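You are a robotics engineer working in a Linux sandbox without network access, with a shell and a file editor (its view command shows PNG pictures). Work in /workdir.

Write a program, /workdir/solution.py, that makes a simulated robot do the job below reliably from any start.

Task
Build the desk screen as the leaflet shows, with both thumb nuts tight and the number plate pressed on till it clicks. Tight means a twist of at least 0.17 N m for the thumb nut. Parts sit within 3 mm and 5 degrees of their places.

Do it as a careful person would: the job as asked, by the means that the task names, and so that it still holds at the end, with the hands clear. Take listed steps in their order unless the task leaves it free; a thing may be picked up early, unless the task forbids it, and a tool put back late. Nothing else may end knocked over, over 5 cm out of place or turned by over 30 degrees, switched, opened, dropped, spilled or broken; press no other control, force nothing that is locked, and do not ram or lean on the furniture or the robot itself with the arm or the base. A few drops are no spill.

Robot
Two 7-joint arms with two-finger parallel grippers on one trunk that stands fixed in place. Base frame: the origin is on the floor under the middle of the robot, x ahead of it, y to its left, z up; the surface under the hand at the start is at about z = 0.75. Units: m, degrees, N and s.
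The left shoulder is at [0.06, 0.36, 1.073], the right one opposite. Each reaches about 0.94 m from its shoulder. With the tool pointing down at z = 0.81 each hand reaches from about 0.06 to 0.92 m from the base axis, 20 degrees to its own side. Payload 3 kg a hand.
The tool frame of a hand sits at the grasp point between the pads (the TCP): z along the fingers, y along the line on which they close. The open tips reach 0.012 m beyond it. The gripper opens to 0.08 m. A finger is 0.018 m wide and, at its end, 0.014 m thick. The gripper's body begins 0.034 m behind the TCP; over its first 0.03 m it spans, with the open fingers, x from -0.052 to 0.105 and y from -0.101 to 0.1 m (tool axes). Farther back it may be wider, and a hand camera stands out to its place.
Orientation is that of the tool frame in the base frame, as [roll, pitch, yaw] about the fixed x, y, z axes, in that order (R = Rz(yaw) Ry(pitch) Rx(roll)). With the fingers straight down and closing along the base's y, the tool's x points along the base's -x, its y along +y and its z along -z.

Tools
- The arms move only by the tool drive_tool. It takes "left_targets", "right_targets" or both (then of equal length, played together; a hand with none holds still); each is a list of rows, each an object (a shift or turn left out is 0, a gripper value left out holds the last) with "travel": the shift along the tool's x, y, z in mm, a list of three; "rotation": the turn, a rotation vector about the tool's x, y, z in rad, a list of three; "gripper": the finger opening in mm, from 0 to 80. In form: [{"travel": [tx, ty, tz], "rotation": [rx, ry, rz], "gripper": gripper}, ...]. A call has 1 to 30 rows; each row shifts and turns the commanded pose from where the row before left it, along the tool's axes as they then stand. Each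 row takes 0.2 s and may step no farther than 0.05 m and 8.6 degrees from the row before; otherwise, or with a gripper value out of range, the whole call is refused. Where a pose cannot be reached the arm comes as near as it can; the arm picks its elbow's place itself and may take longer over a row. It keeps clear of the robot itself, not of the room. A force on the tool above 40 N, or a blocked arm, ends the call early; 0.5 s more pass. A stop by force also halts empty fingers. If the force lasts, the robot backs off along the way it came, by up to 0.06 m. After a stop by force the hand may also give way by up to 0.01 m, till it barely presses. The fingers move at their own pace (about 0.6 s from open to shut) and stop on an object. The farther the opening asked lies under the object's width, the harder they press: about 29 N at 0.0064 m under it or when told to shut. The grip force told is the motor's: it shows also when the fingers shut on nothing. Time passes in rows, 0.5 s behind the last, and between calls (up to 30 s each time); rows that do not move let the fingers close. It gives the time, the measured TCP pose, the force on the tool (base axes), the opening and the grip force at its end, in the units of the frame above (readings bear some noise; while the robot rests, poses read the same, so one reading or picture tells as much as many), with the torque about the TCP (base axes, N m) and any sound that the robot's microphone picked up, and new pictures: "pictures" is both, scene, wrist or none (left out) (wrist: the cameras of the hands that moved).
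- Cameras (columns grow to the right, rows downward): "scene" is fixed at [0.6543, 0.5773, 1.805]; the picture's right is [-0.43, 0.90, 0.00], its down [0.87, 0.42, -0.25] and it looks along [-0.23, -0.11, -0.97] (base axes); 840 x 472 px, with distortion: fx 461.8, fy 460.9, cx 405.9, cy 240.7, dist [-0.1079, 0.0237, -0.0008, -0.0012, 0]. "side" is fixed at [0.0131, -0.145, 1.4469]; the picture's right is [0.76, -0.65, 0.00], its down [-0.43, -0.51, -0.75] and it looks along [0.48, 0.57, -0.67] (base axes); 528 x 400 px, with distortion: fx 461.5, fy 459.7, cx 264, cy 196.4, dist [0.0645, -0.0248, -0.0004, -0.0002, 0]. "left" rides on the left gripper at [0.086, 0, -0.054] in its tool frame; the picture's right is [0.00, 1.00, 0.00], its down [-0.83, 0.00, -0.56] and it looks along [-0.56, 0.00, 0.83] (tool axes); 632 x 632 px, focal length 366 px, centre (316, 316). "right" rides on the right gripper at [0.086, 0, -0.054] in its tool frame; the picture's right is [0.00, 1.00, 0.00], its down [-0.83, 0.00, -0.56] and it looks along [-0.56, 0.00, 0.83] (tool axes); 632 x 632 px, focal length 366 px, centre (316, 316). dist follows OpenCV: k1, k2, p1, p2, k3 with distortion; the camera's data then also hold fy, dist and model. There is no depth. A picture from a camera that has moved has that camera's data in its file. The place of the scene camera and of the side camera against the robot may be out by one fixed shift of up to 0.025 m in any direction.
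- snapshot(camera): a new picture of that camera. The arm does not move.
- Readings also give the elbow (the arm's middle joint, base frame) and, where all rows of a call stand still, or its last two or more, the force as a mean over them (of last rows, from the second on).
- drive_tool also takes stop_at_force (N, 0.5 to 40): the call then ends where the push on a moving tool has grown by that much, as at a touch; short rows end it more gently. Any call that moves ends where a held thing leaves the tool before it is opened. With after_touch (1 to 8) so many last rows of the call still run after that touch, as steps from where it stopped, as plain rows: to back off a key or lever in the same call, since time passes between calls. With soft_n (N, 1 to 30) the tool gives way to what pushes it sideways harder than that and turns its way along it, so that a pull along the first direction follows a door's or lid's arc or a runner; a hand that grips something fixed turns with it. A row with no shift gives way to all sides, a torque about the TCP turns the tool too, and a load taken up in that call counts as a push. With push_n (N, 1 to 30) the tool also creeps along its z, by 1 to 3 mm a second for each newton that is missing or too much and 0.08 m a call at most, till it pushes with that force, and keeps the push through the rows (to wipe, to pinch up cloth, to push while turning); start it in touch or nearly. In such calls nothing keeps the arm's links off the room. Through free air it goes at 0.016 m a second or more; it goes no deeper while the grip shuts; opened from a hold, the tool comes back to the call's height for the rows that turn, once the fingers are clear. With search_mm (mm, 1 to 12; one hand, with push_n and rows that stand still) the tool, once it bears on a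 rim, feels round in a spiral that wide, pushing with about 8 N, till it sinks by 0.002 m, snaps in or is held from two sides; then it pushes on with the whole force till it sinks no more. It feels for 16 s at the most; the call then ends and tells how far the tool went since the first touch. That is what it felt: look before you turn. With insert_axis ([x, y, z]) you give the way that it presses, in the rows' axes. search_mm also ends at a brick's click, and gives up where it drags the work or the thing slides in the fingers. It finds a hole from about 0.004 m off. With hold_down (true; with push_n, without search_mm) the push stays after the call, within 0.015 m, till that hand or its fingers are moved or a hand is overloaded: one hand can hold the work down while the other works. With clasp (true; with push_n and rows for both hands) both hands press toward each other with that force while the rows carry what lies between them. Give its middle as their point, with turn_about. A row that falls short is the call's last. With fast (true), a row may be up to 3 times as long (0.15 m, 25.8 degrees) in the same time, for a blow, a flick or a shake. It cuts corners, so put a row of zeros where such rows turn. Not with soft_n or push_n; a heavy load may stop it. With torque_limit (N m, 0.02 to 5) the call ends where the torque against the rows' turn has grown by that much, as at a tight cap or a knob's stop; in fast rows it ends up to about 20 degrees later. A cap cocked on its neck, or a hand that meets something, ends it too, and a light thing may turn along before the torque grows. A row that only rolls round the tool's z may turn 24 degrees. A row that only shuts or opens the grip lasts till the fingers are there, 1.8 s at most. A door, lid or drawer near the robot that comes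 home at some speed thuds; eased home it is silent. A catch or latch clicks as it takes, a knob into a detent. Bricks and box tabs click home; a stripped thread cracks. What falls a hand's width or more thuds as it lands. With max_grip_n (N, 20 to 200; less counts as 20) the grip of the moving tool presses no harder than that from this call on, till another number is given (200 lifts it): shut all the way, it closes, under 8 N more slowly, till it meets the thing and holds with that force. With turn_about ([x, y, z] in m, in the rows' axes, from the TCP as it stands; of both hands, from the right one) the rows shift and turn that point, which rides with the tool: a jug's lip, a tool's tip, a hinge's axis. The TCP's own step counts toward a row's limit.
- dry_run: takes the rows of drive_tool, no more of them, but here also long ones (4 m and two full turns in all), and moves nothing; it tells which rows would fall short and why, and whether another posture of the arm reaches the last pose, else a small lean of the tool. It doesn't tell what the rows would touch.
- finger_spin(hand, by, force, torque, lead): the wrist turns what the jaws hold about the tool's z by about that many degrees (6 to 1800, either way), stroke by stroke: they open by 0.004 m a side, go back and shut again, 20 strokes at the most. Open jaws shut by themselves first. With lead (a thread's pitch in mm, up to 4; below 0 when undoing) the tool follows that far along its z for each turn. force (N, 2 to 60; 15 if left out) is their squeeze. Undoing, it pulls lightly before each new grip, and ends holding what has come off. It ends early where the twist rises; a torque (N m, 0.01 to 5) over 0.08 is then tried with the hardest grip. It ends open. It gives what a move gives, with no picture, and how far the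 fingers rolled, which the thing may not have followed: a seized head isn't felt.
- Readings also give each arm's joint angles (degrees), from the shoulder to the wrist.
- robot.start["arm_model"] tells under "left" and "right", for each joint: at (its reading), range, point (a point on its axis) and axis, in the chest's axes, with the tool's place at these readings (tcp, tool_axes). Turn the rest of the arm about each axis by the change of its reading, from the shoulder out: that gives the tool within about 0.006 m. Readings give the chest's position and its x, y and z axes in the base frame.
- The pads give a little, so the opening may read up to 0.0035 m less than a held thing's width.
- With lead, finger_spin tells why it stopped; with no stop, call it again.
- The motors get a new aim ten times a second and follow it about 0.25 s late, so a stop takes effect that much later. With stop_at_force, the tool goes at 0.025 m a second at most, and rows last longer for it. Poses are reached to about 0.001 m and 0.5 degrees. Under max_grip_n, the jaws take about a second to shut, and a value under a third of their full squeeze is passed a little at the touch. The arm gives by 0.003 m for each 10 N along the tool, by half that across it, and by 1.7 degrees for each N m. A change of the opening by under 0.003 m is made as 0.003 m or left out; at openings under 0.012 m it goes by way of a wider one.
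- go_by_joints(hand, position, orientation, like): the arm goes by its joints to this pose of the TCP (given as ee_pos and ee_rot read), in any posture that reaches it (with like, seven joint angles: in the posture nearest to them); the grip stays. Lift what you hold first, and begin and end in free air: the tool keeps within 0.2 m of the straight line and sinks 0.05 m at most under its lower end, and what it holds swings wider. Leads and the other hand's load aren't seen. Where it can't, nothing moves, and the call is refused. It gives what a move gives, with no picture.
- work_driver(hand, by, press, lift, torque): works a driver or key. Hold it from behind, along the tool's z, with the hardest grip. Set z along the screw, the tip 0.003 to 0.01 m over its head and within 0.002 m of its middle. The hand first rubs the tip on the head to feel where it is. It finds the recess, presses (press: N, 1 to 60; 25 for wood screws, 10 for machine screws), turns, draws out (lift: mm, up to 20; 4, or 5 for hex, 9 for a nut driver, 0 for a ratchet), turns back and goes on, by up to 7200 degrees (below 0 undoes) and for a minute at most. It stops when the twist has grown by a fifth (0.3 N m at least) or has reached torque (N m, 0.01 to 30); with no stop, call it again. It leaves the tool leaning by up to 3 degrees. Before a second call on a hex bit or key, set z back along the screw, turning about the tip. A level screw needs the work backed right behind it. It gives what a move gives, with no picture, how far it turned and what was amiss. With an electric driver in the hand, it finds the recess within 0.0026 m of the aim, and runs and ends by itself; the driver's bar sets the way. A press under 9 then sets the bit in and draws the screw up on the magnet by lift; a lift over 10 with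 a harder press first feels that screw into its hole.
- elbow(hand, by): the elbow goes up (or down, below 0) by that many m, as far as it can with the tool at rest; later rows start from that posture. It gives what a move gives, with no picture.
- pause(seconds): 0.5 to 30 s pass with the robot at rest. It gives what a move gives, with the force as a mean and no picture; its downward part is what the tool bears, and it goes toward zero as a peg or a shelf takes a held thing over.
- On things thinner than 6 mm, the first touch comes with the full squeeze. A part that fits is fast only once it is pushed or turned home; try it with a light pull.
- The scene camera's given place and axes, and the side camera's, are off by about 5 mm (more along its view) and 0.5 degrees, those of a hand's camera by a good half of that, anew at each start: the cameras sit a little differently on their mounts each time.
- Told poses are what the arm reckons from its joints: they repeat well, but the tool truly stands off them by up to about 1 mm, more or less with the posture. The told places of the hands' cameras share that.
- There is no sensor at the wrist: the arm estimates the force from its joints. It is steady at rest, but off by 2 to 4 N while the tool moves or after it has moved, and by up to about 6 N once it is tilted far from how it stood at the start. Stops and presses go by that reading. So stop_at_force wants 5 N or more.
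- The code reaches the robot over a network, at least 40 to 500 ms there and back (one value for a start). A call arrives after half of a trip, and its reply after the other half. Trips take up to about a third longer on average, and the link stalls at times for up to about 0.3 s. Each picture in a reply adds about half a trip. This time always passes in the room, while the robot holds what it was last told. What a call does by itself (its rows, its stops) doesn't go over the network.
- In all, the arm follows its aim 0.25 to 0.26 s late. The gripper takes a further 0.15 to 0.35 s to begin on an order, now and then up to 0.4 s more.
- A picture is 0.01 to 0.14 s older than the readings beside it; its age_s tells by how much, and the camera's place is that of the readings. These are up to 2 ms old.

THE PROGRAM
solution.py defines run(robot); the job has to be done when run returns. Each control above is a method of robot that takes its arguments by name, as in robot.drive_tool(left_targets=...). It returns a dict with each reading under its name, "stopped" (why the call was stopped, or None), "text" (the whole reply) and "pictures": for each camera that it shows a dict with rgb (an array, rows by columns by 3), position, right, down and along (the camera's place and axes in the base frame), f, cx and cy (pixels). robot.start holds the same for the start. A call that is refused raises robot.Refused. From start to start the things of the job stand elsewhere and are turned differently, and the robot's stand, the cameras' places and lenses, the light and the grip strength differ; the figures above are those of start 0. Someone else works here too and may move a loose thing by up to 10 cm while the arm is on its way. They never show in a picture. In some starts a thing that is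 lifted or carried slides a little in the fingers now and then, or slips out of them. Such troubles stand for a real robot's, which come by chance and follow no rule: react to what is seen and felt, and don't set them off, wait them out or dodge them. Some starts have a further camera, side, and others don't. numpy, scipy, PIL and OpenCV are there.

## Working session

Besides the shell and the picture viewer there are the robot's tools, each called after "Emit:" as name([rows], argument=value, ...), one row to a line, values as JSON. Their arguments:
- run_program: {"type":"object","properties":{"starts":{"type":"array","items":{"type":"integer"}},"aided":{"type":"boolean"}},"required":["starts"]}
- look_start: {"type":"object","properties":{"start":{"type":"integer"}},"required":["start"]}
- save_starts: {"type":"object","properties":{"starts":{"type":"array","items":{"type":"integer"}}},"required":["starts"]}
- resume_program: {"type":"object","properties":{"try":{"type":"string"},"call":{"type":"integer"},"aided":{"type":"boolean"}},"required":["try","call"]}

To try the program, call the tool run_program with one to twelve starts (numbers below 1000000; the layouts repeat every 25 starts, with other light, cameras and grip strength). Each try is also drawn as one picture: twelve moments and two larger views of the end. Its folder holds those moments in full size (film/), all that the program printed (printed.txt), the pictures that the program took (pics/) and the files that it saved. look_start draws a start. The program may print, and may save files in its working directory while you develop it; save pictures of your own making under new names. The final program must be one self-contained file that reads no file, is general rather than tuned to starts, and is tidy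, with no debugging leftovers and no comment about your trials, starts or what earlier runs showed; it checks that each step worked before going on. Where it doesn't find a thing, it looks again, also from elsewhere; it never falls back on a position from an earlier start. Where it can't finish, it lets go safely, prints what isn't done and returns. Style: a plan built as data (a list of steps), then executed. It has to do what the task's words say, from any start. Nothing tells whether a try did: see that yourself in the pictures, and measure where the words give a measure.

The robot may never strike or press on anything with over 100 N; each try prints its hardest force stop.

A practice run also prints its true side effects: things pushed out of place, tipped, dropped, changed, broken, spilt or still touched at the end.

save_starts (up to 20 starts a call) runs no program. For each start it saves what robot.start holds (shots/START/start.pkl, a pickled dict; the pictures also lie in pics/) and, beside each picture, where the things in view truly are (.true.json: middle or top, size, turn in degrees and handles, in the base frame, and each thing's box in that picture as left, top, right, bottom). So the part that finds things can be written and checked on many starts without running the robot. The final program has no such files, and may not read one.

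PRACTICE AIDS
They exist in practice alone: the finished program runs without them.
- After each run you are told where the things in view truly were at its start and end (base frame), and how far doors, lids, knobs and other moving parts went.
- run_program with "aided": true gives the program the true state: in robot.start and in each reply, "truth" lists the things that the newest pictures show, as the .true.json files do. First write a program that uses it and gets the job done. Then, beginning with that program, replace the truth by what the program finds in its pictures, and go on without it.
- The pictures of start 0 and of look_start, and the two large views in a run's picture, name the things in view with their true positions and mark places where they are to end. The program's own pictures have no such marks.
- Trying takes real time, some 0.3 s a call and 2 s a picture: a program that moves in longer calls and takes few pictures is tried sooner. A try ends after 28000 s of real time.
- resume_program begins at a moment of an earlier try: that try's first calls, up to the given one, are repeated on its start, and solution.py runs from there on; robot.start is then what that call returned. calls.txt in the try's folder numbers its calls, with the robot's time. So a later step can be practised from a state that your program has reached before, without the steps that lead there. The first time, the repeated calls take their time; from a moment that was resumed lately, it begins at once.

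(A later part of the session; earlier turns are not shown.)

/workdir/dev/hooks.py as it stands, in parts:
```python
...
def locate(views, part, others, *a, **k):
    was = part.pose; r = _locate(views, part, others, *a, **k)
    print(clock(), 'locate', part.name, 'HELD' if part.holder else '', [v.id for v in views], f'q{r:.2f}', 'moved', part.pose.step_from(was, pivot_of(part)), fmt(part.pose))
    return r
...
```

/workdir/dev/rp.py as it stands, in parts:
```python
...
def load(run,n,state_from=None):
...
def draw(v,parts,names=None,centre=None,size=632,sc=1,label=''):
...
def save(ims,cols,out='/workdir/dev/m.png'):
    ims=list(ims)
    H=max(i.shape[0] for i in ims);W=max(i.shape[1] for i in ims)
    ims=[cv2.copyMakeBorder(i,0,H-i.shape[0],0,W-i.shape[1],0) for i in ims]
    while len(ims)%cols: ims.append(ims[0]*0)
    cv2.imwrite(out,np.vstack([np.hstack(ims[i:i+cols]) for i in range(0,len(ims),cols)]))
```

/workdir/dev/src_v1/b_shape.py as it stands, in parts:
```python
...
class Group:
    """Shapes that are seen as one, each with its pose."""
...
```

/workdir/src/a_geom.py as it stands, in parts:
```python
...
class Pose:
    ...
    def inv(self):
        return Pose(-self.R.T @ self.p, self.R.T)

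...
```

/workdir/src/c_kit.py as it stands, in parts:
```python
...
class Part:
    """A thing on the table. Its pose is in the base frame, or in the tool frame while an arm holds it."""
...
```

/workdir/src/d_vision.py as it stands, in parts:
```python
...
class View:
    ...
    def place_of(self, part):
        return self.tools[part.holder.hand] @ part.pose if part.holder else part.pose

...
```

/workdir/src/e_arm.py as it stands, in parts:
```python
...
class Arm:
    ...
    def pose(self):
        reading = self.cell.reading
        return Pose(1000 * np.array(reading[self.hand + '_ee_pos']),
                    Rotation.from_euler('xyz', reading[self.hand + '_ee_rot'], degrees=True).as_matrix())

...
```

```bash
cd /workdir; cat > dev/t3.py <<'EOF'
exec(open('dev/rp.py').read())
def show(s,n,name,size,sc,st=None,orient=False,z=None):
    v,parts=load(f'runs/018_start{s}',n,st)
    p=parts[name]; known=[q for q in parts.values() if q.pose is not None]
    if orient:
        f=parts['foot']; mem=[f]+[q for q in known if q.fitted]
        scr=Part('foot',Group([(q.shape,f.pose.inv@q.pose) for q in mem]),pose=f.pose,lean=0.2)
        locate([v],scr,[q for q in known if q not in mem],(5,5,3,0,0,.7)); v.shift=f.pose@scr.pose.inv
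    return draw(v,parts,[name],centre=v.place_of(p)((0,0,p.height/2 if z is None else z)),size=size,sc=sc,label=str(s))
save([show(2,30,'pin board',400,1,orient=True),show(14,36,'pin board',400,1,orient=True),show(25,54,'top rail',500,0.8),
 show(14,80,'second thumb nut',200,2),show(14,91,'second thumb nut',200,2),show(3,79,'second post',266,1.5,80,z=170)],3)
EOF
python3 dev/t3.py
```

```text
(no output)
```

View /workdir/dev/m.png

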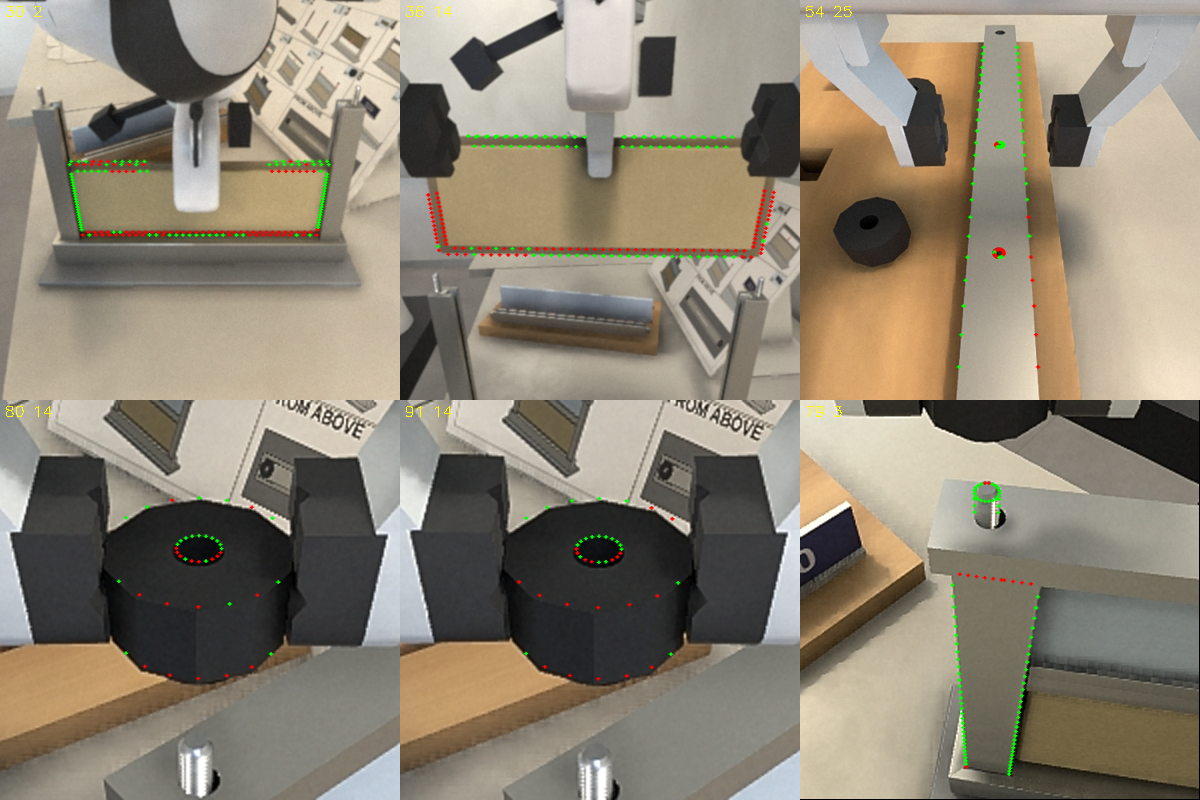

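```bash
cd /workdir && wc -l src/*.py && cat dev/mk.sh && cat src/a_geom.py src/b_shape.py src/c_kit.py
```

```text
   95 src/a_geom.py
  110 src/b_shape.py
  110 src/c_kit.py
  301 src/d_vision.py
  240 src/e_arm.py
  313 src/f_cell.py
  114 src/g_places.py
  283 src/h_jobs.py
   69 src/i_plan.py
 1635 total
#!/bin/bash
# mk.sh [final | extra dev files]
cd /workdir
if [ "$1" = final ]; then cat src/*.py > solution.py; else cat src/*.py dev/hooks.py "$@" > solution.py; fi
python3 -m py_compile solution.py && wc -l solution.py
"""Builds the desk screen: posts, pin board, joining rail, pane, top rail, thumb nuts and number plate.

Lengths are in mm and angles in degrees, in the robot's base frame. Parts are found by fitting the edges
of their models to the hand cameras' pictures; every pick and every fit is checked before the next step.
"""
import copy
import itertools
from contextlib import suppress
from dataclasses import dataclass
from functools import cached_property, lru_cache, partial

import cv2
import numpy as np
from scipy.ndimage import gaussian_filter1d
from scipy.spatial import ConvexHull
from scipy.spatial.transform import Rotation

HANDS = ('left', 'right')
EX, EY, EZ = np.eye(3)


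# ---------------------------------------------------------------- poses

def vec(*values):
    return np.array(values, float)


def unit(v):
    return v / np.maximum(np.linalg.norm(v, axis=-1, keepdims=True), 1e-9)


def wrap(angle, period=360.0):
    return (angle + period / 2) % period - period / 2


def turn(axis, degrees):
    return Rotation.from_rotvec(np.radians(degrees) * np.asarray(axis, float)).as_matrix()


def rotvec(R):
    """The rotation vector of a matrix, in degrees."""
    return np.degrees(Rotation.from_matrix(R).as_rotvec())


class Pose:
    """A rigid transform."""

    def __init__(self, p=(0, 0, 0), R=None):
        self.p = np.array(p, float)
        self.R = np.eye(3) if R is None else np.array(R, float)

    def __matmul__(self, other):
        return Pose(self.R @ other.p + self.p, self.R @ other.R)

    def __call__(self, points):
        return np.asarray(points, float) @ self.R.T + self.p

    @property
    def inv(self):
        return Pose(-self.R.T @ self.p, self.R.T)

    @property
    def yaw(self):
        return np.degrees(np.arctan2(self.R[1, 0], self.R[0, 0]))

    @property
    def tilt(self):
        return np.degrees(np.arccos(np.clip(self.R[2, 2], -1, 1)))

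    def shifted(self, by):
        return Pose(self.p + by, self.R)

    def raised(self, by):
        return self.shifted(by * EZ)

    def nudged(self, step):
        """Shifted by step[:3] and turned by step[3:] about its own origin, along the outer axes."""
        return Pose(self.p + step[:3], turn(step[3:], 1) @ self.R)

    def minus(self, other):
        """The step that nudges other onto this pose."""
        return np.r_[self.p - other.p, rotvec(self.R @ other.R.T)]

    def stepped(self, step, pivot=(0, 0, 0)):
        """Shifted by step[:3] and turned by step[3:] about a point of its own, along its own axes."""
        return self @ Pose(pivot) @ Pose(step[:3], turn(step[3:], 1)) @ Pose(pivot).inv

    def step_from(self, other, pivot=(0, 0, 0)):
        """The step of other that leads to this pose."""
        change = (other @ Pose(pivot)).inv @ self @ Pose(pivot)
        return np.r_[change.p, rotvec(change.R)]


def flat(x, y, z, yaw=0.0):
    return Pose((x, y, z), turn(EZ, yaw))


# ---------------------------------------------------------------- shapes

class Shape:
    """Boxes and upright cylinders, with points sampled along the edges that they show."""

    def __init__(self, boxes=(), cylinders=(), lines=(), rings=(), spacing=4.0, drawn=None):
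        self.boxes = np.array(boxes, float).reshape(-1, 3, 2)
        self.cylinders = list(cylinders)
        self.points, self.tangents = np.zeros((0, 3)), np.zeros((0, 3))
        self.spacing = spacing
        for box in self.boxes[:drawn]:
            self._add_box(box)
        for a, b in lines:
            self._add(*self._sample(vec(*a), vec(*b)))
        for x, y, z, r in [*rings, *((x, y, top, r) for x, y, r, _, top in self.cylinders)]:
            a = np.linspace(0, 2 * np.pi, 20, endpoint=False)
            radial = np.c_[np.cos(a), np.sin(a), 0 * a]
            self._add(vec(x, y, z) + r * radial, np.cross(EZ, radial))

    def _add(self, points, tangents):
        self.points, self.tangents = np.r_[self.points, points], np.r_[self.tangents, tangents]

    def _sample(self, a, b):
        length = np.linalg.norm(b - a)
        n = int(np.clip(round(length / self.spacing), 2, 36))
        return a + (np.arange(n)[:, None] + 1) / (n + 1) * (b - a), np.tile((b - a) / length, (n, 1))

    def _add_box(self, box):
        """Adds those parts of a box's edges that are creases of the whole body."""
        for axis, ends in itertools.product(range(3), itertools.product((0, 1), repeat=2)):
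            i, j = (axis + 1) % 3, (axis + 2) % 3
            a, b = box[:, 0].copy(), box[:, 1].copy()
            a[i] = b[i] = box[i, ends[0]]
            a[j] = b[j] = box[j, ends[1]]
            points, tangents = self._sample(a, b)
            around = [0.05 * (s * np.eye(3)[i] + t * np.eye(3)[j]) for s in (-1, 1) for t in (-1, 1)]
            crease = sum(self.contains(points + d).astype(int) for d in around) % 2 == 1
            self._add(points[crease], tangents[crease])

    def contains(self, points):
        p = points[:, None, :]
        return ((p > self.boxes[None, :, :, 0]) & (p < self.boxes[None, :, :, 1])).all(2).any(1)

    def distance(self, points):
        """How near the nearest of the points comes to the body."""
        solids = [*self.boxes, *(np.array(block(2 * r, 2 * r, low, top, x, y)) for x, y, r, low, top in self.cylinders)]
        return min(np.linalg.norm(points - np.clip(points, b[:, 0], b[:, 1]), axis=1).min() for b in solids)

    @cached_property
    def ball(self):
        """The middle and radius of a ball round the body."""
        middle = (self.points.min(0) + self.points.max(0)) / 2
        return middle, np.linalg.norm(self.points - middle, axis=1).max()

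    def edges(self, eye):
        """Edge points and their directions, with the outlines that the cylinders show from eye."""
        points, tangents = [self.points], [self.tangents]
        for x, y, r, low, top in self.cylinders:
            side = r * unit(np.cross(EZ, vec(x, y, 0) - eye * (1, 1, 0)))
            for s in (-1, 1):
                p, t = self._sample(vec(x, y, low) + s * side, vec(x, y, top) + s * side)
                points.append(p)
                tangents.append(t)
        return np.concatenate(points), np.concatenate(tangents)

    def hides(self, eye, points, grow=-0.1):
        """Which points lie behind the body as seen from eye (all in the body's frame)."""
        d = points - eye
        d = np.where(np.abs(d) < 1e-6, 1e-6, d)
        hidden = np.zeros(len(points), bool)
        for box in self.boxes:
            t0, t1 = (box[:, 0] - grow - eye) / d, (box[:, 1] + grow - eye) / d
            enter, leave = np.minimum(t0, t1).max(1), np.maximum(t0, t1).min(1)
            hidden |= (enter < leave) & (enter < 1) & (leave > 0)
        for x, y, r, low, top in self.cylinders:
            o, a = eye[:2] - (x, y), (d[:, :2] ** 2).sum(1)
            mid = -(d[:, :2] @ o) / a
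            half = np.sqrt(np.maximum(mid ** 2 - (o @ o - (r + grow) ** 2) / a, 0))
            t0, t1 = (low - grow - eye[2]) / d[:, 2], (top + grow - eye[2]) / d[:, 2]
            enter, leave = np.maximum(mid - half, np.minimum(t0, t1)), np.minimum(mid + half, np.maximum(t0, t1))
            hidden |= (enter < leave) & (enter < 1) & (leave > 0)
        return hidden


class Group:
    """Shapes that are seen as one, each with its pose."""

    def __init__(self, members):
        self.members = members

    def edges(self, eye):
        found = [(pose, *shape.edges(pose.inv(eye))) for shape, pose in self.members]
        return np.concatenate([pose(p) for pose, p, _ in found]), np.concatenate([t @ pose.R.T for pose, _, t in found])

    def hides(self, eye, points, grow):
        return np.any([shape.hides(pose.inv(eye), pose.inv(points), grow) for shape, pose in self.members], axis=0)


def block(length, width, low, top, x=0.0, y=0.0):
    return (x - length / 2, x + length / 2), (y - width / 2, y + width / 2), (low, top)


def gap(a, pose_a, b, pose_b, far=60.0):
    """The distance between two shapes, or far if it is more."""
    if np.linalg.norm(pose_a(a.ball[0]) - pose_b(b.ball[0])) > a.ball[1] + b.ball[1] + far:
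        return far
    a_in_b = pose_b.inv @ pose_a
    return min(far, b.distance(a_in_b(a.points)), a.distance(a_in_b.inv(b.points)))


# ---------------------------------------------------------------- the kit (origins at the middle of the underside)

TABLE = 750.0
BOARD_TOP = 22.0
SOCKET_X, SOCKET_FLOOR, BEAM_TOP = 150.0, 12.0, 38.0
POST_TOP, STUD_TOP, STUD_X, GROOVE_X = 196.0, 215.0, -4.0, 7.0
BOTH = (-1, 1)

FOOT = Shape([block(359, 90, 0, 7.7), block(276.7, 35.9, 1, 37.1),
              *(block(7.35, 35.9, 1, 37.1, x=s * 165.325) for s in BOTH),
              *(block(337.9, 6.3, 1, 37.1, y=s * 14.8) for s in BOTH),
              *(block(23.3, 6.3, 1, 37.1, x=s * SOCKET_X, y=t * 14.8) for s in BOTH for t in BOTH)])
POST = Shape([block(14.4, 21.7, 0, 195.5, x=-3.65), *(block(10.85, 7.35, 0, 195.5, 5.425, s * 7.175) for s in BOTH)],
             [(STUD_X, 0, 2.85, 195.5, 213.8)], spacing=2.5)
PIN_BOARD = Shape([block(291, 5.6, 0, 99.9), block(273.2, 10.8, 7, 93)])
JOINING_RAIL = Shape([*(block(275.9, 2.6, 0, 19.4, y=s * 5.25) for s in BOTH), block(275.9, 8.5, 6, 14),
                      block(291, 6.1, 6, 14)], spacing=2.5)
PANE = Shape([block(291.2, 5.9, 0, 58.8)], spacing=2.5)
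TOP_RAIL = Shape([block(334, 22.4, 0, 10)], rings=[(s * x, 0, 10, r) for s in BOTH for x, r in ((154, 3.1), (30, 1.7))])
NUT = Shape(cylinders=[(0, 0, 12.05, 3.9, 14.7)], rings=[(0, 0, 14.7, 2.9), (0, 0, 3.9, 12.05)])
PLATE = Shape([block(109.3, 5.2, 1, 46.4), block(109.3, 12, 0, 7.1)], spacing=2.5)
FITTINGS_BOARD = Shape([block(329.7, 160, 0, 21.5)], spacing=6)
PANEL_STAND = Shape([block(320, 160, 0, 21.5)], spacing=6)
PANELS = (PIN_BOARD, JOINING_RAIL, PANE)


@dataclass(eq=False)
class Part:
    """A thing on the table. Its pose is in the base frame, or in the tool frame while an arm holds it."""
    name: str
    shape: Shape
    board: str = None       # the board that it comes on
    home: Pose = None       # its place on that board
    place: Pose = None      # its place on the foot; the same with the foot turned half round will do too
    entry: float = 0.0      # how far over that place it meets what guides it
    grasp: float = 0.0      # height of the TCP over its underside
    width: float = 0.0      # its width between the pads
    lean: float = 0.03      # how far from upright it may stand
    pose: Pose = None
    floor: float = TABLE    # height of its underside while it stands
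    origin: Pose = None     # where it was picked up
    holder: object = None
    fitted: bool = False
    strayed: bool = False   # whether it has to be looked for

    @property
    def height(self):
        return self.shape.points[:, 2].max()

    def ends(self, height):
        half = self.shape.points[:, 0].max()
        return np.array([(s * half, 0, height) for s in BOTH])


def new_kit():
    fittings, stand = 'fittings board', 'panel stand'
    socket, stud = flat(-SOCKET_X, 0, SOCKET_FLOOR), flat(STUD_X - SOCKET_X, 0, 218)
    parts = [
        Part('foot', FOOT, grasp=26, width=36),
        Part(fittings, FITTINGS_BOARD),
        Part(stand, PANEL_STAND),
        Part('first post', POST, fittings, flat(30, 45, 4, -90), socket, 26, 186, 22, lean=0.3),
        Part('second post', POST, fittings, flat(110, 45, 4), socket, 26, 186, 22, lean=0.3),
        Part('pin board', PIN_BOARD, stand, flat(0, 50, 4), flat(0, 0, 38), 170, 84, 12, lean=0.3),
        Part('joining rail', JOINING_RAIL, stand, flat(0, -55, BOARD_TOP), flat(0, 0, 132.5), 70, 15, 13),
        Part('frosted pane', PANE, stand, flat(0, -5, 8), flat(0, 0, 146.5), 62, 48, 6, lean=0.3),
        Part('top rail', TOP_RAIL, fittings, flat(0, -55, BOARD_TOP), flat(0, 0, 208), 18, 13.5, 22),
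        Part('first thumb nut', NUT, fittings, flat(70, -8, BOARD_TOP), stud, 8, 16, 24),
        Part('second thumb nut', NUT, fittings, flat(-20, -8, BOARD_TOP), stud, 8, 16, 24),
        Part('number plate', PLATE, fittings, flat(-85, 45, BOARD_TOP), flat(0, 0, 218), 8, 21, 5, lean=0.3),
    ]
    return {part.name: part for part in parts}


# ---------------------------------------------------------------- the hand (tool frame)

DOWN = Pose(R=np.diag([-1.0, 1.0, -1.0]))
CAMERA = Pose((86.3, 0, -54.15), turn(EY, -34.23) @ turn(EZ, 90))


@lru_cache(maxsize=None)
def hand_shape(opening):
    """The room that the gripper and its camera take."""
    fingers = [box for s in BOTH for box in (block(18, 14, -6, 12, y=s * (opening / 2 + 7)),
                                             block(21, 22, -34, -6, y=s * (opening / 2 + 16)))]
    return Shape([*fingers, block(48, 202, -64, -34), block(86, 120, -64, -36, x=-9),
                  block(86, 204, -200, -64, x=-9), block(75, 44, -100, -36, x=68)], spacing=12)


FOREARM = Shape([block(120, 120, 0, 400)], spacing=30)


@lru_cache(maxsize=None)
def hand_blind(opening):
    """What of the gripper stands in its own camera's view."""
    fingers = [box for s in BOTH for box in (block(19, 16, -8, 12, y=s * (opening / 2 + 7.5)),
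                                             block(24, 28, -50, -8, y=s * (opening / 2 + 16)))]
    return Shape([*fingers, block(80, 200, -64, -37, x=-8)], drawn=0)


def pad_outline(opening):
    """The clear edges of the dark finger pads."""
    lines = []
    for s in BOTH:
        y = [s * (opening / 2 + depth) for depth in (1, 2, 7, 8, 9.42, 9.26)]
        lines += [((-8.04, y[0], -5.66), (-8.04, y[2], -5.66)), ((8.71, y[1], 9.65), (8.71, y[3], 9.65)),
                  ((8.71, y[4], -5), (8.71, y[5], 10)), ((-8, y[3], -5.66), (8, y[3], -5.66))]
    return Shape(lines=lines, spacing=1.0)
```

```bash
cd /workdir && cat src/d_vision.py src/e_arm.py
```

```text
# ---------------------------------------------------------------- seeing

class View:
    """A picture with the place that it was taken from."""

    def __init__(self, picture, arm=None, tools=None, opening=0.0):
        self.arm, self.tools, self.opening = arm, tools or {}, opening
        self.focal = vec(picture['f'], picture.get('fy', picture['f']))
        self.centre = vec(picture['cx'], picture['cy']) - 0.5
        image = np.ascontiguousarray(picture['rgb'][..., :3])
        if picture.get('dist') is not None:
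            lens = np.array([[self.focal[0], 0, self.centre[0]], [0, self.focal[1], self.centre[1]], [0, 0, 1]])
            image = cv2.undistort(image, lens, np.array(picture['dist'], float))
        self.image = image.astype(np.float32) * np.float32(150 / max(np.percentile(image, 90), 1))
        axes = np.array([picture['right'], picture['down'], picture['along']], float).T
        self.told = Pose(1000 * np.array(picture['position']), Rotation.from_matrix(axes).as_matrix())
        self.shift, self.error, self.rivals = Pose(), np.zeros(6), []
        rows, columns = np.mgrid[20:image.shape[0] - 20:25, 20:image.shape[1] - 20:25]
        spots = np.c_[columns.ravel(), rows.ravel()]
        self.grain = max(0.5, np.percentile(self.contrast(spots, np.tile((1.0, 0), (len(spots), 1)), 2)[1], 40))

    def camera(self, riding=False):
        """The camera's pose; riding: as it stands to things in the hand."""
        if self.arm is None:
            return self.told
        camera = self.tools[self.arm.hand] @ self.arm.mount
        return camera if riding else self.shift @ camera.stepped(self.error)

    def place_of(self, part):
        return self.tools[part.holder.hand] @ part.pose if part.holder else part.pose

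    def pixels(self, local):
        return local[:, :2] / np.maximum(local[:, 2:], 1e-3) * self.focal + self.centre

    def inside(self, local, border=6):
        uv, (height, width) = self.pixels(local), self.image.shape[:2]
        return (local[:, 2] > 20) & (uv > border).all(1) & (uv < (width - border, height - border)).all(1)

    def contrast(self, pixels, normals, reach):
        """The picture's gradient across each edge point, at offsets of up to reach pixels."""
        offsets = np.arange(-reach - 3, reach + 3.01, 0.5)
        along = normals[:, ::-1] * (-1, 1)
        profile = 0
        for k in (-1.5, 0, 1.5):
            at = (pixels[:, None] + k * along[:, None] + offsets[None, :, None] * normals[:, None]).astype(np.float32)
            profile = profile + cv2.remap(self.image, at, None, cv2.INTER_CUBIC, borderMode=cv2.BORDER_REPLICATE) / 3
        slope = gaussian_filter1d(profile, 1.2, axis=1, order=1)
        return offsets[4:-4], 2 * np.sqrt((slope ** 2).mean(2))[:, 4:-4]

    def clearness(self, contrast):
        """From 0 for the picture's grain to 1 for a plain edge."""
        return np.clip((contrast / self.grain - 2) / 4, 0, 1)

    @cached_property
    def wood(self):
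        """From 0 to 1: how much each pixel has the colour of the boards."""
        smooth = cv2.GaussianBlur(self.image, (0, 0), 1.0) + 6
        redness = np.log(smooth[..., 0] / smooth[..., 1])
        lit = smooth[..., 1] > 60
        return np.clip((redness - np.median(redness[lit]) - 0.09) / 0.08, 0, 1)

    def plan(self, image, corner, size, scale, height):
        """An image of this view drawn as a map of the level plane at that height, and where it is known."""
        rows, columns = np.mgrid[:size[1], :size[0]]
        ground = np.c_[corner[0] + scale * columns.ravel(), corner[1] + scale * rows.ravel(), np.full(rows.size, height)]
        local = self.camera().inv(ground)
        known = self.inside(local)
        if self.arm:
            mount = self.arm.mount
            known[known] = ~hand_blind(round(self.opening)).hides(mount.p, mount(local[known]), grow=1.5)
        at = np.clip(self.pixels(local), -10, 5000).reshape(size[1], size[0], 2).astype(np.float32)
        return cv2.remap(image, at, None, cv2.INTER_LINEAR), known.reshape(size[1], size[0])


class Outline:
    """The edge points of a part that a view should show, and how they move in it with the poses."""

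    def __init__(self, view, part, others):
        self.view = view
        self.riding = part.holder is not None and part.holder is view.arm
        camera, pose = view.camera(self.riding), view.place_of(part)
        in_camera = camera.inv @ pose
        points, tangents = part.shape.edges(in_camera.inv.p)
        local = in_camera(points)
        keep = view.inside(local)
        for other in {part, *others}:
            if keep.any() and other.pose is not None:
                to_other = view.place_of(other).inv @ camera
                keep[keep] = ~other.shape.hides(to_other.p, to_other(local[keep]), -0.1 if other is part else 0.3)
        if view.arm and part.name != 'pads':
            mount = view.arm.mount
            keep[keep] = ~hand_blind(round(view.opening)).hides(mount.p, mount(local[keep]), grow=0.8)
        for hand, tool in view.tools.items():
            if view.arm is None or hand != view.arm.hand:
                to_hand = tool.inv @ camera
                opening = part.width if part.holder else 80
                keep[keep] = ~hand_shape(opening).hides(to_hand.p, to_hand(local[keep]), 1.0)
        run = view.pixels(in_camera(points + 0.1 * tangents)) - view.pixels(local)
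        keep &= np.linalg.norm(run, axis=1) > 0.025 * view.focal[0] / np.maximum(local[:, 2], 1)
        self.points, self.local = points[keep], local[keep]
        self.pixels, self.normals = view.pixels(self.local), unit(run[keep])[:, ::-1] * (-1, 1)
        depth, across = self.local[:, 2:], self.normals * view.focal
        slope = np.c_[across / depth, -(across * self.local[:, :2]).sum(1, keepdims=True) / depth ** 2]
        own = slope @ in_camera.R
        self.by_part = np.c_[own, np.radians(np.cross(self.points - pivot_of(part), own))]
        self.by_camera = -np.c_[slope, np.radians(np.cross(self.local, slope))]

    def __len__(self):
        return len(self.points)

    def unclaimed(self, offsets):
        """For each point and offset: 1, or less where an edge of another part is due."""
        claimed = np.zeros((len(self), len(offsets)))
        for rival in self.view.rivals:
            apart = rival.pixels[None] - self.pixels[:, None]
            across = (apart * self.normals[:, None]).sum(2)
            beside = ((apart ** 2).sum(2) - across ** 2 < 64) & (np.abs(across) < offsets[-1] + 3)
            i, j = np.nonzero(beside & (np.abs(self.normals @ rival.normals.T) > 0.97))
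            np.maximum.at(claimed, i, np.exp(-((offsets - across[i, j, None]) / 1.8) ** 4))
        return 1 - 0.85 * claimed

    def match(self, reach):
        """For each point the offset of the nearest edge in the picture, and how clear that edge is."""
        offsets, contrast = self.view.contrast(self.pixels, self.normals, reach)
        mid, before, after = contrast[:, 1:-1], contrast[:, :-2], contrast[:, 2:]
        free = self.unclaimed(offsets[1:-1])
        liking = free * np.minimum(mid, 12 * self.view.grain) * np.exp(-0.5 * (offsets[1:-1] / (0.6 * reach)) ** 2)
        liking[(mid <= before) | (mid < after)] = 0
        best = np.arange(len(self)), liking.argmax(1)
        a, b, c = before[best], mid[best], after[best]
        offset = offsets[1:-1][best[1]] + np.clip(0.25 * (a - c) / np.minimum(a - 2 * b + c, -1e-6), -0.5, 0.5)
        return offset, self.view.clearness(b) * free[best] * (liking[best] > 0)


def pivot_of(part):
    """The point of a part that it turns about: where it is held, else where it stands."""
    return part.pose.inv.p if part.holder else np.zeros(3)


def outlines(views, part, others):
    return [o for o in (Outline(view, part, others) for view in views) if len(o) >= 4]


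def expectation(part, views):
    """The pose that a part's support or the pads give it, and how firmly (mm and degrees, along its own axes)."""
    if part.holder:
        across = 0.4 if any(view.arm is part.holder for view in views) else 1e-3
        return part.pose, vec(4, across, 4, across, 4, across)
    return flat(*part.pose.p[:2], part.floor, part.pose.yaw), vec(5, 5, 0.6, part.lean, min(part.lean, 0.3), 5)


def slide(views, part, others, span):
    """Tries all steps of the part within span (mm and degrees) and takes the one that lies best on the edges."""
    seen = outlines(views, part, others)
    if not seen:
        return
    slopes = np.concatenate([o.by_part for o in seen])
    sharpness = np.percentile(np.abs(slopes), 90, axis=0)
    counts = np.minimum(np.ceil(np.array(span) * sharpness / 1.2), 14).astype(int)
    steps = np.array(list(itertools.product(*(np.linspace(-s, s, 2 * n + 1) * (n > 0) for s, n in zip(span, counts)))))
    score = -0.02 * len(slopes) * ((steps / np.maximum(span, 1e-6)) ** 2).sum(1)
    for o in seen:
        shifts = steps @ o.by_part.T
        reach = int(min(np.abs(shifts).max() + 2, 60))
        offsets, contrast = o.view.contrast(o.pixels, o.normals, reach)
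        fit = gaussian_filter1d(np.tanh(contrast / (10 * o.view.grain)) * o.unclaimed(offsets), 1.0, axis=1)
        index = np.clip(np.rint((shifts - offsets[0]) * 2).astype(int), 0, len(offsets) - 1)
        score += fit[np.arange(len(o)), index] @ rarity(o.by_part, slopes)
    part.pose = part.pose.stepped(steps[score.argmax()], pivot_of(part))


def rarity(slopes, among):
    """Weights that let the few edges across a long part count beside the many along it."""
    share = unit(among[:, :3]) ** 2
    return unit(slopes[:, :3]) ** 2 @ (1 / np.sqrt(3 * share.mean(0) + 0.05))


def refine(views, parts, others, reaches=(3, 2.5, 2, 1.5), calibrate=None):
    """Least squares of the parts' poses on the edges; with calibrate, of that arm's camera mount too."""
    priors = [(p.pose, np.full(6, 1e-3)) if p.name == 'pads' else expectation(p, views) for p in parts]
    size = 6 * (len(parts) + len(views) + 1)
    for reach in reaches:
        normal, pull = np.zeros((size, size)), np.zeros(size)
        for (i, part), (j, view) in itertools.product(enumerate(parts), enumerate(views, len(parts))):
            o = Outline(view, part, others)
            if len(o) < 4:
                continue
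            offset, clear = o.match(reach)
            weight = 2.0 * clear / (1 + (offset / (0.3 * reach)) ** 2)
            slopes = np.zeros((len(o), size))
            slopes[:, 6 * i:6 * i + 6] = o.by_part
            slopes[:, 6 * j:6 * j + 6] = 0 if o.riding else o.by_camera
            slopes[:, -6:] = o.by_camera if calibrate else 0
            normal += slopes.T @ (slopes * weight[:, None])
            pull += slopes.T @ (weight * offset)
        now = [*(p.pose.step_from(mean, pivot_of(p)) for p, (mean, _) in zip(parts, priors)),
               *(view.error for view in views), calibrate.mount.step_from(CAMERA) if calibrate else np.zeros(6)]
        spread = [*(s for _, s in priors), *[np.repeat((0.15, 0.03), 3)] * len(views), np.repeat((3.0, 0.35), 3)]
        firmness = np.concatenate(spread) ** -2.0
        steps = np.linalg.solve(normal + np.diag(firmness), pull - firmness * np.concatenate(now)).reshape(-1, 6)
        for part, step in zip(parts, steps):
            part.pose = part.pose.stepped(step, pivot_of(part))
        for view, step in zip(views, steps[len(parts):]):
            view.error = view.error + step
        if calibrate:
            calibrate.mount = calibrate.mount.stepped(steps[-1])
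    for view in views:
        view.error = view.error * (len(views) > 1)


def support(views, part, others, axes=(0, 1)):
    """The share of the part's edges that the pictures bear out, in the worst of those directions (or of all in view)."""
    found, wanted = np.zeros(3), np.zeros(3)
    for o in outlines(views, part, others):
        offset, clear = o.match(2.5)
        share = unit(o.by_part[:, :3]) ** 2
        found += (np.minimum(2 * clear, 1) * np.exp(-(offset / 1.1) ** 4)) @ share
        wanted += share.sum(0)
    return (found / (wanted + 1.0))[list(axes) or wanted >= min(8.0, wanted.max())].min()


def locate(views, part, others, span=(4, 4, 0, 0, 0, 1.5), axes=(0, 1)):
    """Fits a part that lies near its believed pose, and tells how well the pictures bear that out."""
    for view in views:
        view.rivals = [o for other in others if other is not part for o in outlines([view], other, others)]
    slide(views, part, others, span)
    refine(views, [part], others)
    for view in views:
        view.rivals = []
    return support(views, part, others, axes)


def peaks(scores, corner, scale, yaws, count, apart):
    """The best separate places in a stack of score maps, one map a yaw: (score, x, y, yaw)."""
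    best, which = scores.max(0), scores.argmax(0)
    found = []
    for _ in range(count):
        row, column = np.unravel_index(best.argmax(), best.shape)
        found.append((best[row, column], corner[0] + scale * column, corner[1] + scale * row, yaws[which[row, column]]))
        cv2.circle(best, (int(column), int(row)), int(apart / scale), -1e9, -1)
    return found


def wooden_boards(views, low, high, scale=5.0):
    """Likely places of the two boards between the corners low and high, by their colour."""
    size = np.ceil((high - low) / scale).astype(int) + 1
    wood, known = np.zeros(size[::-1], np.float32), np.zeros(size[::-1], bool)
    for view in views:
        colour, shown = view.plan(view.wood, low, size, scale, TABLE + BOARD_TOP)
        wood, known = np.maximum(wood, colour * shown), known | shown
    evidence = (wood - 0.25 * known).astype(np.float32)
    half = int(215 / scale)
    y, x = scale * np.mgrid[-half:half + 1, -half:half + 1]
    yaws, scores = np.arange(-90, 90, 3.0), []
    for a in np.radians(yaws):
        beyond = np.maximum(np.abs(x * np.cos(a) + y * np.sin(a)) - 163, np.abs(y * np.cos(a) - x * np.sin(a)) - 81)
        mask = np.where(beyond < 0, 1.0, np.where(beyond < 25, -1.0, 0)) / (beyond < 0).sum()
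        scores.append(cv2.filter2D(evidence, -1, mask.astype(np.float32), borderType=cv2.BORDER_CONSTANT))
    return [p[1:] for p in peaks(np.array(scores), low, scale, yaws, 4, 200) if p[0] > 0.04]


def likely_places(view, shape, floor, around, radius, count=4):
    """Likely places of an upright shape within radius of a point, by its edges as seen from above."""
    reach = shape.ball[1]
    scale = 2.0 if reach > 100 else 1.0
    level = (np.abs(shape.tangents[:, 2]) < 0.1) & (shape.points[:, 2] > 3)
    level &= ~shape.hides(vec(0, 0, 1e5), shape.points + 0.3 * EZ)
    points, tangents = shape.points[level], shape.tangents[level]
    weights = rarity(tangents, tangents)
    half, wide = int(reach / scale) + 2, int(radius / scale)
    corner = around[:2] - scale * (half + wide)
    yaws = [0.0] if shape is NUT else np.arange(-90, 270 if shape is POST else 90, min(6.0, 200 / reach * scale))
    scores = np.zeros((len(yaws), 2 * wide + 1, 2 * wide + 1), np.float32)
    heights = np.rint(points[:, 2] / 4)
    for height in np.unique(heights):
        at = heights == height
        image, known = view.plan(view.image, corner, [2 * (half + wide) + 1] * 2, scale, floor + points[at, 2].mean())
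        image = cv2.GaussianBlur(image, (0, 0), 0.7)
        doubled = ((cv2.Sobel(image, -1, 1, 0) + 1j * cv2.Sobel(image, -1, 0, 1)) ** 2).mean(2) / 64
        doubled *= cv2.erode(known.astype(np.uint8), np.ones((5, 5))) / (np.abs(doubled) + (4 * view.grain) ** 2)
        field = cv2.GaussianBlur(np.dstack([doubled.real, doubled.imag]).astype(np.float32), (0, 0), 0.8)
        for k, yaw in enumerate(yaws):
            spot = np.rint(points[at] @ turn(EZ, yaw).T / scale).astype(int) + half
            angle = 2 * (np.arctan2(tangents[at, 1], tangents[at, 0]) + np.radians(yaw))
            template = np.zeros((2 * half + 1, 2 * half + 1, 2), np.float32)
            np.add.at(template, (spot[:, 1], spot[:, 0]), -np.c_[np.cos(angle), np.sin(angle)] * weights[at, None])
            scores[k] += cv2.matchTemplate(field, template, cv2.TM_CCORR)
    return [flat(x, y, floor, yaw) for _, x, y, yaw in peaks(scores, corner + scale * half, scale, yaws, count, 12)]


def calibrate_by_pads(view):
    """Sets a hand camera's mount from where its picture shows the finger pads."""
    arm = view.arm
    pads = Part('pads', pad_outline(view.opening), pose=Pose(), holder=arm)
    for span in (9, 1.5):
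        slide([view], pads, [], (span, span, span, 0, 0, 0))
        arm.mount, pads.pose = pads.pose.inv @ arm.mount, Pose()
    refine([view], [pads], [], calibrate=arm)
    return support([view], pads, [], (1,))


# ---------------------------------------------------------------- moving

class Trouble(Exception):
    """Something did not go as planned."""


def heading(tool):
    """The tool's turn about the vertical: 0 where its camera looks ahead."""
    return np.degrees(np.arctan2(-tool.R[0, 1], tool.R[1, 1]))


def pointing(yaw, pitch=0.0):
    """Fingers down, turned by yaw; pitch turns the camera's view farther downward."""
    return turn(EZ, yaw) @ turn(EY, pitch) @ DOWN.R


class Arm:
    """One arm: its readings, its reach and its moves."""

    CRUISE = TABLE + 265
    MARGIN = 18.0

    def __init__(self, cell, hand):
        self.cell, self.hand = cell, hand
        self.side = 1 if hand == 'left' else -1
        self.shoulder = vec(60, 360 * self.side, 1073)
        self.parking = Pose((345, 500 * self.side, 1150), pointing(0))
        self.mount, self.calibrated, self.last_view = CAMERA, False, None
        self.held, self.gape = None, 80.0
        self.aim, self.readings_of_aim = self.pose, 0

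    @property
    def pose(self):
        reading = self.cell.reading
        return Pose(1000 * np.array(reading[self.hand + '_ee_pos']),
                    Rotation.from_euler('xyz', reading[self.hand + '_ee_rot'], degrees=True).as_matrix())

    @property
    def opening(self):
        return 1000 * self.cell.reading[self.hand + '_grip_width']

    @property
    def force(self):
        return np.array(self.cell.reading[self.hand + '_force'])

    @property
    def other(self):
        return self.cell.arms[HANDS[self.hand == 'left']]

    @property
    def forearm(self):
        wrist = self.aim((0, 0, -207))
        along = unit(1000 * np.array(self.cell.reading[self.hand + '_elbow']) - wrist)
        across = unit(np.cross(EZ, along))
        return FOREARM, Pose(wrist, np.c_[across, np.cross(along, across), along])

    def bodies(self, tool, opening=None):
        """The shapes and poses of the hand and of what it holds."""
        hand = hand_shape(round(self.opening if opening is None else opening)), tool
        return [hand, (self.held.shape, tool @ self.held.pose)] if self.held else [hand]

    def bearing(self, point):
        return np.degrees(np.arctan2(point[1] - self.shoulder[1], point[0] - self.shoulder[0]))

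    def swing(self, tool):
        """The tool's turn against the arm, counted within the range of the last joint."""
        middle = -45 * self.side
        return middle + wrap(heading(tool) - self.bearing(tool.p) - middle)

    def stretch(self, tool):
        """The distance from the shoulder to the wrist."""
        axis = tool.R[:, 2]
        back = self.shoulder - (tool.p - 207 * axis)
        return np.linalg.norm(back - 88 * unit(back - axis * (back @ axis)))

    def ease(self, tool):
        """Roughly how many mm a pose lies inside the arm's limits."""
        stretch = self.stretch(tool)
        return min(715 - stretch, stretch - 200, 2 * (156 - abs(self.swing(tool) + 45 * self.side)))

    def drawn_in(self, tool, most):
        """The pose, moved toward the shoulder till it stretches the arm by no more than most."""
        for _ in range(3):
            tool = tool.shifted(max(0.0, self.stretch(tool) - most) * unit((self.shoulder - tool.p) * (1, 1, 0)))
        return tool

    def room(self, tool, opening=None, ignore=()):
        """How near the hand and what it holds would come to anything else."""
        bodies = self.bodies(tool, opening)
        things = [(p.shape, p.pose) for p in self.cell.standing() if p not in ignore]
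        things += [*self.other.bodies(self.other.aim), self.other.forearm]
        lowest = min(pose(shape.points)[:, 2].min() for shape, pose in bodies) - TABLE
        return min([lowest, *(gap(*body, *thing) for body in bodies for thing in things)])

    def overhang(self, tool):
        """How far what the hand holds would stand out into unknown surroundings; they are freer higher up."""
        points = (tool @ self.held.pose)(self.held.shape.points) if self.held else tool.p[None]
        return (self.cell.outside(points) - np.where(points[:, 2] > self.CRUISE + 10, 90, 15)).max()

    def between(self, a, b, step=45.0, eased=True):
        """Poses from a to b, no more than step apart, turning the way that the wrist can."""
        sweep = self.swing(b) + self.bearing(b.p) - self.swing(a) - self.bearing(a.p)
        lean = rotvec(turn(EZ, -sweep) @ b.R @ a.R.T)
        rows = max(np.linalg.norm(b.p - a.p) / step, (abs(sweep) + np.linalg.norm(lean)) / 8)
        t = np.linspace(0, 1, int(np.ceil(rows * (1.5 if eased else 1) + 1e-6)) + 1)[1:]
        return [Pose(a.p + s * (b.p - a.p), turn(EZ, s * sweep) @ turn(lean, s) @ a.R)
                for s in (t * t * (3 - 2 * t) if eased else t)]

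    def reckon_anew(self):
        self.aim, self.readings_of_aim = self.pose, 0

    def call(self, rows, **options):
        """One call of drive_tool; tells why it stopped, if it did."""
        stopped = self.cell.note(self.cell.robot.drive_tool(**{self.hand + '_targets': rows}, **options))['stopped']
        if stopped or 'push_n' in options:
            self.reckon_anew()
        for arm in self.cell.arms.values():
            if arm.held and (arm.opening < max(arm.held.width - 5, 2) or (arm is self and 'left the tool' in (stopped or ''))):
                part = arm.part_with()
                part.pose, part.strayed = flat(*part.pose.p[:2], part.floor, part.pose.yaw), True
                raise Trouble(f'the {part.name} slipped out of the fingers')
        return stopped

    def part_with(self):
        """Takes note that the held part is no longer in the hand."""
        part, self.held = self.held, None
        part.pose, part.holder = self.pose @ part.pose, None
        return part

    def follow(self, poses, opening=None, picture=False, **options):
        """Drives through the poses; tells why it stopped short, if it did."""
        rows = []
        for pose in poses:
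            step = pose.step_from(self.aim)
            rows.append({'travel': step[:3].tolist(), 'rotation': np.radians(step[3:]).tolist()})
            self.aim = pose
        if opening is not None:
            rows[0]['gripper'] = self.gape = float(opening)
        for first in range(0, len(rows), 30):
            wanted = {'pictures': 'wrist'} if picture and first + 30 >= len(rows) else {}
            stopped = self.call(rows[first:first + 30], **options, **wanted)
            if stopped:
                return stopped
        return None

    def glide(self, poses, **options):
        """Drives through free air and comes to rest; the readings there correct the reckoned aim."""
        stopped = self.follow([*poses, poses[-1], poses[-1]], **options)
        if stopped:
            raise Trouble(f'the {self.hand} arm was stopped: {stopped}')
        miss = self.pose.minus(self.aim)
        self.readings_of_aim += 1
        far = np.linalg.norm(miss[:3]) > 2.5
        self.aim = self.aim.nudged(miss * (1 if far else max(0.3, 1 / (self.readings_of_aim + 0.3))))
        if np.linalg.norm(miss[:3]) > 15:
            raise Trouble(f'the {self.hand} arm cannot reach its aim')

    def route(self, goal):
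        """The shortest of some ways over or round the things between here and the goal."""
        start = self.aim
        across = goal.p - start.p
        distance, aside = np.linalg.norm(across[:2]), unit(np.cross(EZ, across))
        low = max(start.p[2], goal.p[2], self.CRUISE if distance > 150 and not self.held else 0)
        ways = itertools.product((0, 15, 35, 60, 90, 130, 170, 210, 250), (0, 60, -60, 120, -120, 180, -180))
        most = max(700.0, self.stretch(start), self.stretch(goal))
        comfort = lambda poses: min(min(self.ease(p), 20 - self.overhang(p)) for p in poses)
        best = None
        for up, out in sorted(ways, key=lambda way: way[0] + 0.5 * abs(way[1])):
            a, b = (p.raised(low + up - p.p[2]) for p in (start, goal))
            level = [a, *self.between(a, b, 30)]
            shares = [np.linalg.norm(p.p - a.p) / max(distance, 1) for p in level]
            level = [self.drawn_in(p.shifted(out * np.sin(np.pi * s) * aside), most) for p, s in zip(level, shares)]
            legs = [[self.drawn_in(p, most) for p in leg] for leg in (self.between(start, a, 30), self.between(b, goal, 20))]
            if np.linalg.norm(np.diff([p.p for p in level], axis=0), axis=1).max() > 48:
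                continue
            slanted = [p for leg, end in zip(legs, (start, goal)) for p in leg if np.linalg.norm((p.p - end.p)[:2]) > 3]
            if any(self.room(p) < self.MARGIN for p in level) or any(self.room(p) < 8 for p in slanted):
                continue
            if best is None or comfort(level) > best[0]:
                best = comfort(level), [*legs[0], *level[1:], *legs[1]]
            if best[0] >= min(15, comfort((start, goal))) - 1:
                break
        if best is None:
            raise Trouble(f'the {self.hand} arm finds no clear way')
        return best[1]

    def travel(self, goal, **options):
        if np.linalg.norm((goal.p - self.aim.p)[:2]) > 30:
            self.cell.make_way(self)
        self.glide(self.route(goal), **options)

    def look(self, goal=None, opening=None):
        """Takes a picture with the hand's camera, from goal or from where it is."""
        if goal is None:
            self.follow([self.aim], picture=True)
        else:
            self.travel(goal, opening=opening, picture=True)
        return self.view()

    def view(self):
        cell = self.cell
        picture = cell.reading.get('pictures', {}).get(self.hand) or cell.robot.snapshot(camera=self.hand)['pictures'][self.hand]
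        self.last_view = View(picture, self, {hand: arm.pose for hand, arm in cell.arms.items()}, self.opening)
        return self.last_view

    def settle(self, goal, points, tolerance, tries=7):
        """Approaches goal from above until those points of the tool frame are, seen from above, where they should be."""
        for attempt in range(tries):
            miss = np.linalg.norm((self.pose(points) - goal(points))[:, :2], axis=1).max()
            if miss < tolerance * (1 + 0.15 * attempt) and abs(self.pose.p[2] - goal.p[2]) < 1:
                return
            detour = goal.nudged(vec(1.5, 1.5, 6, 0.3, 0.3, 0.5) * ((-1) ** attempt, 1, 1, 1, 1, (-1) ** (attempt // 2)))
            self.glide([*self.between(self.aim, detour, 10), detour, goal.raised(3), goal.raised(1), goal])

    def feel(self, goal, force=7.0, **options):
        """Goes straight to goal, slowly over the last mm; tells whether it met something on the way."""
        length = np.linalg.norm(goal.p - self.aim.p)
        near = goal.shifted(unit(self.aim.p - goal.p) * min(4, length))
        poses = [*self.between(self.aim, near, 12, eased=False), *self.between(near, goal, 1.5, eased=False)]
        return bool(self.follow(poses, stop_at_force=force, **options))

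    def grip(self, opening):
        self.gape = opening or self.gape
        self.call([{'gripper': float(opening)}])

    def twist(self, degrees, step=15.0, **options):
        """Rolls the tool clockwise, as seen from above; tells why it stopped, if it did."""
        stopped = self.call([{'rotation': [0, 0, np.radians(step * np.sign(degrees))]}] * round(abs(degrees) / step), **options)
        self.reckon_anew()
        return stopped

    def rise(self):
        """Goes straight up, gently, until the hand and what it holds are clear of everything."""
        for up in range(0, 260, 10):
            if self.room(self.aim.raised(up)) > self.MARGIN or self.ease(self.aim.raised(up + 10)) < -10:
                break
        if up:
            self.feel(self.aim.raised(up), 15)
```

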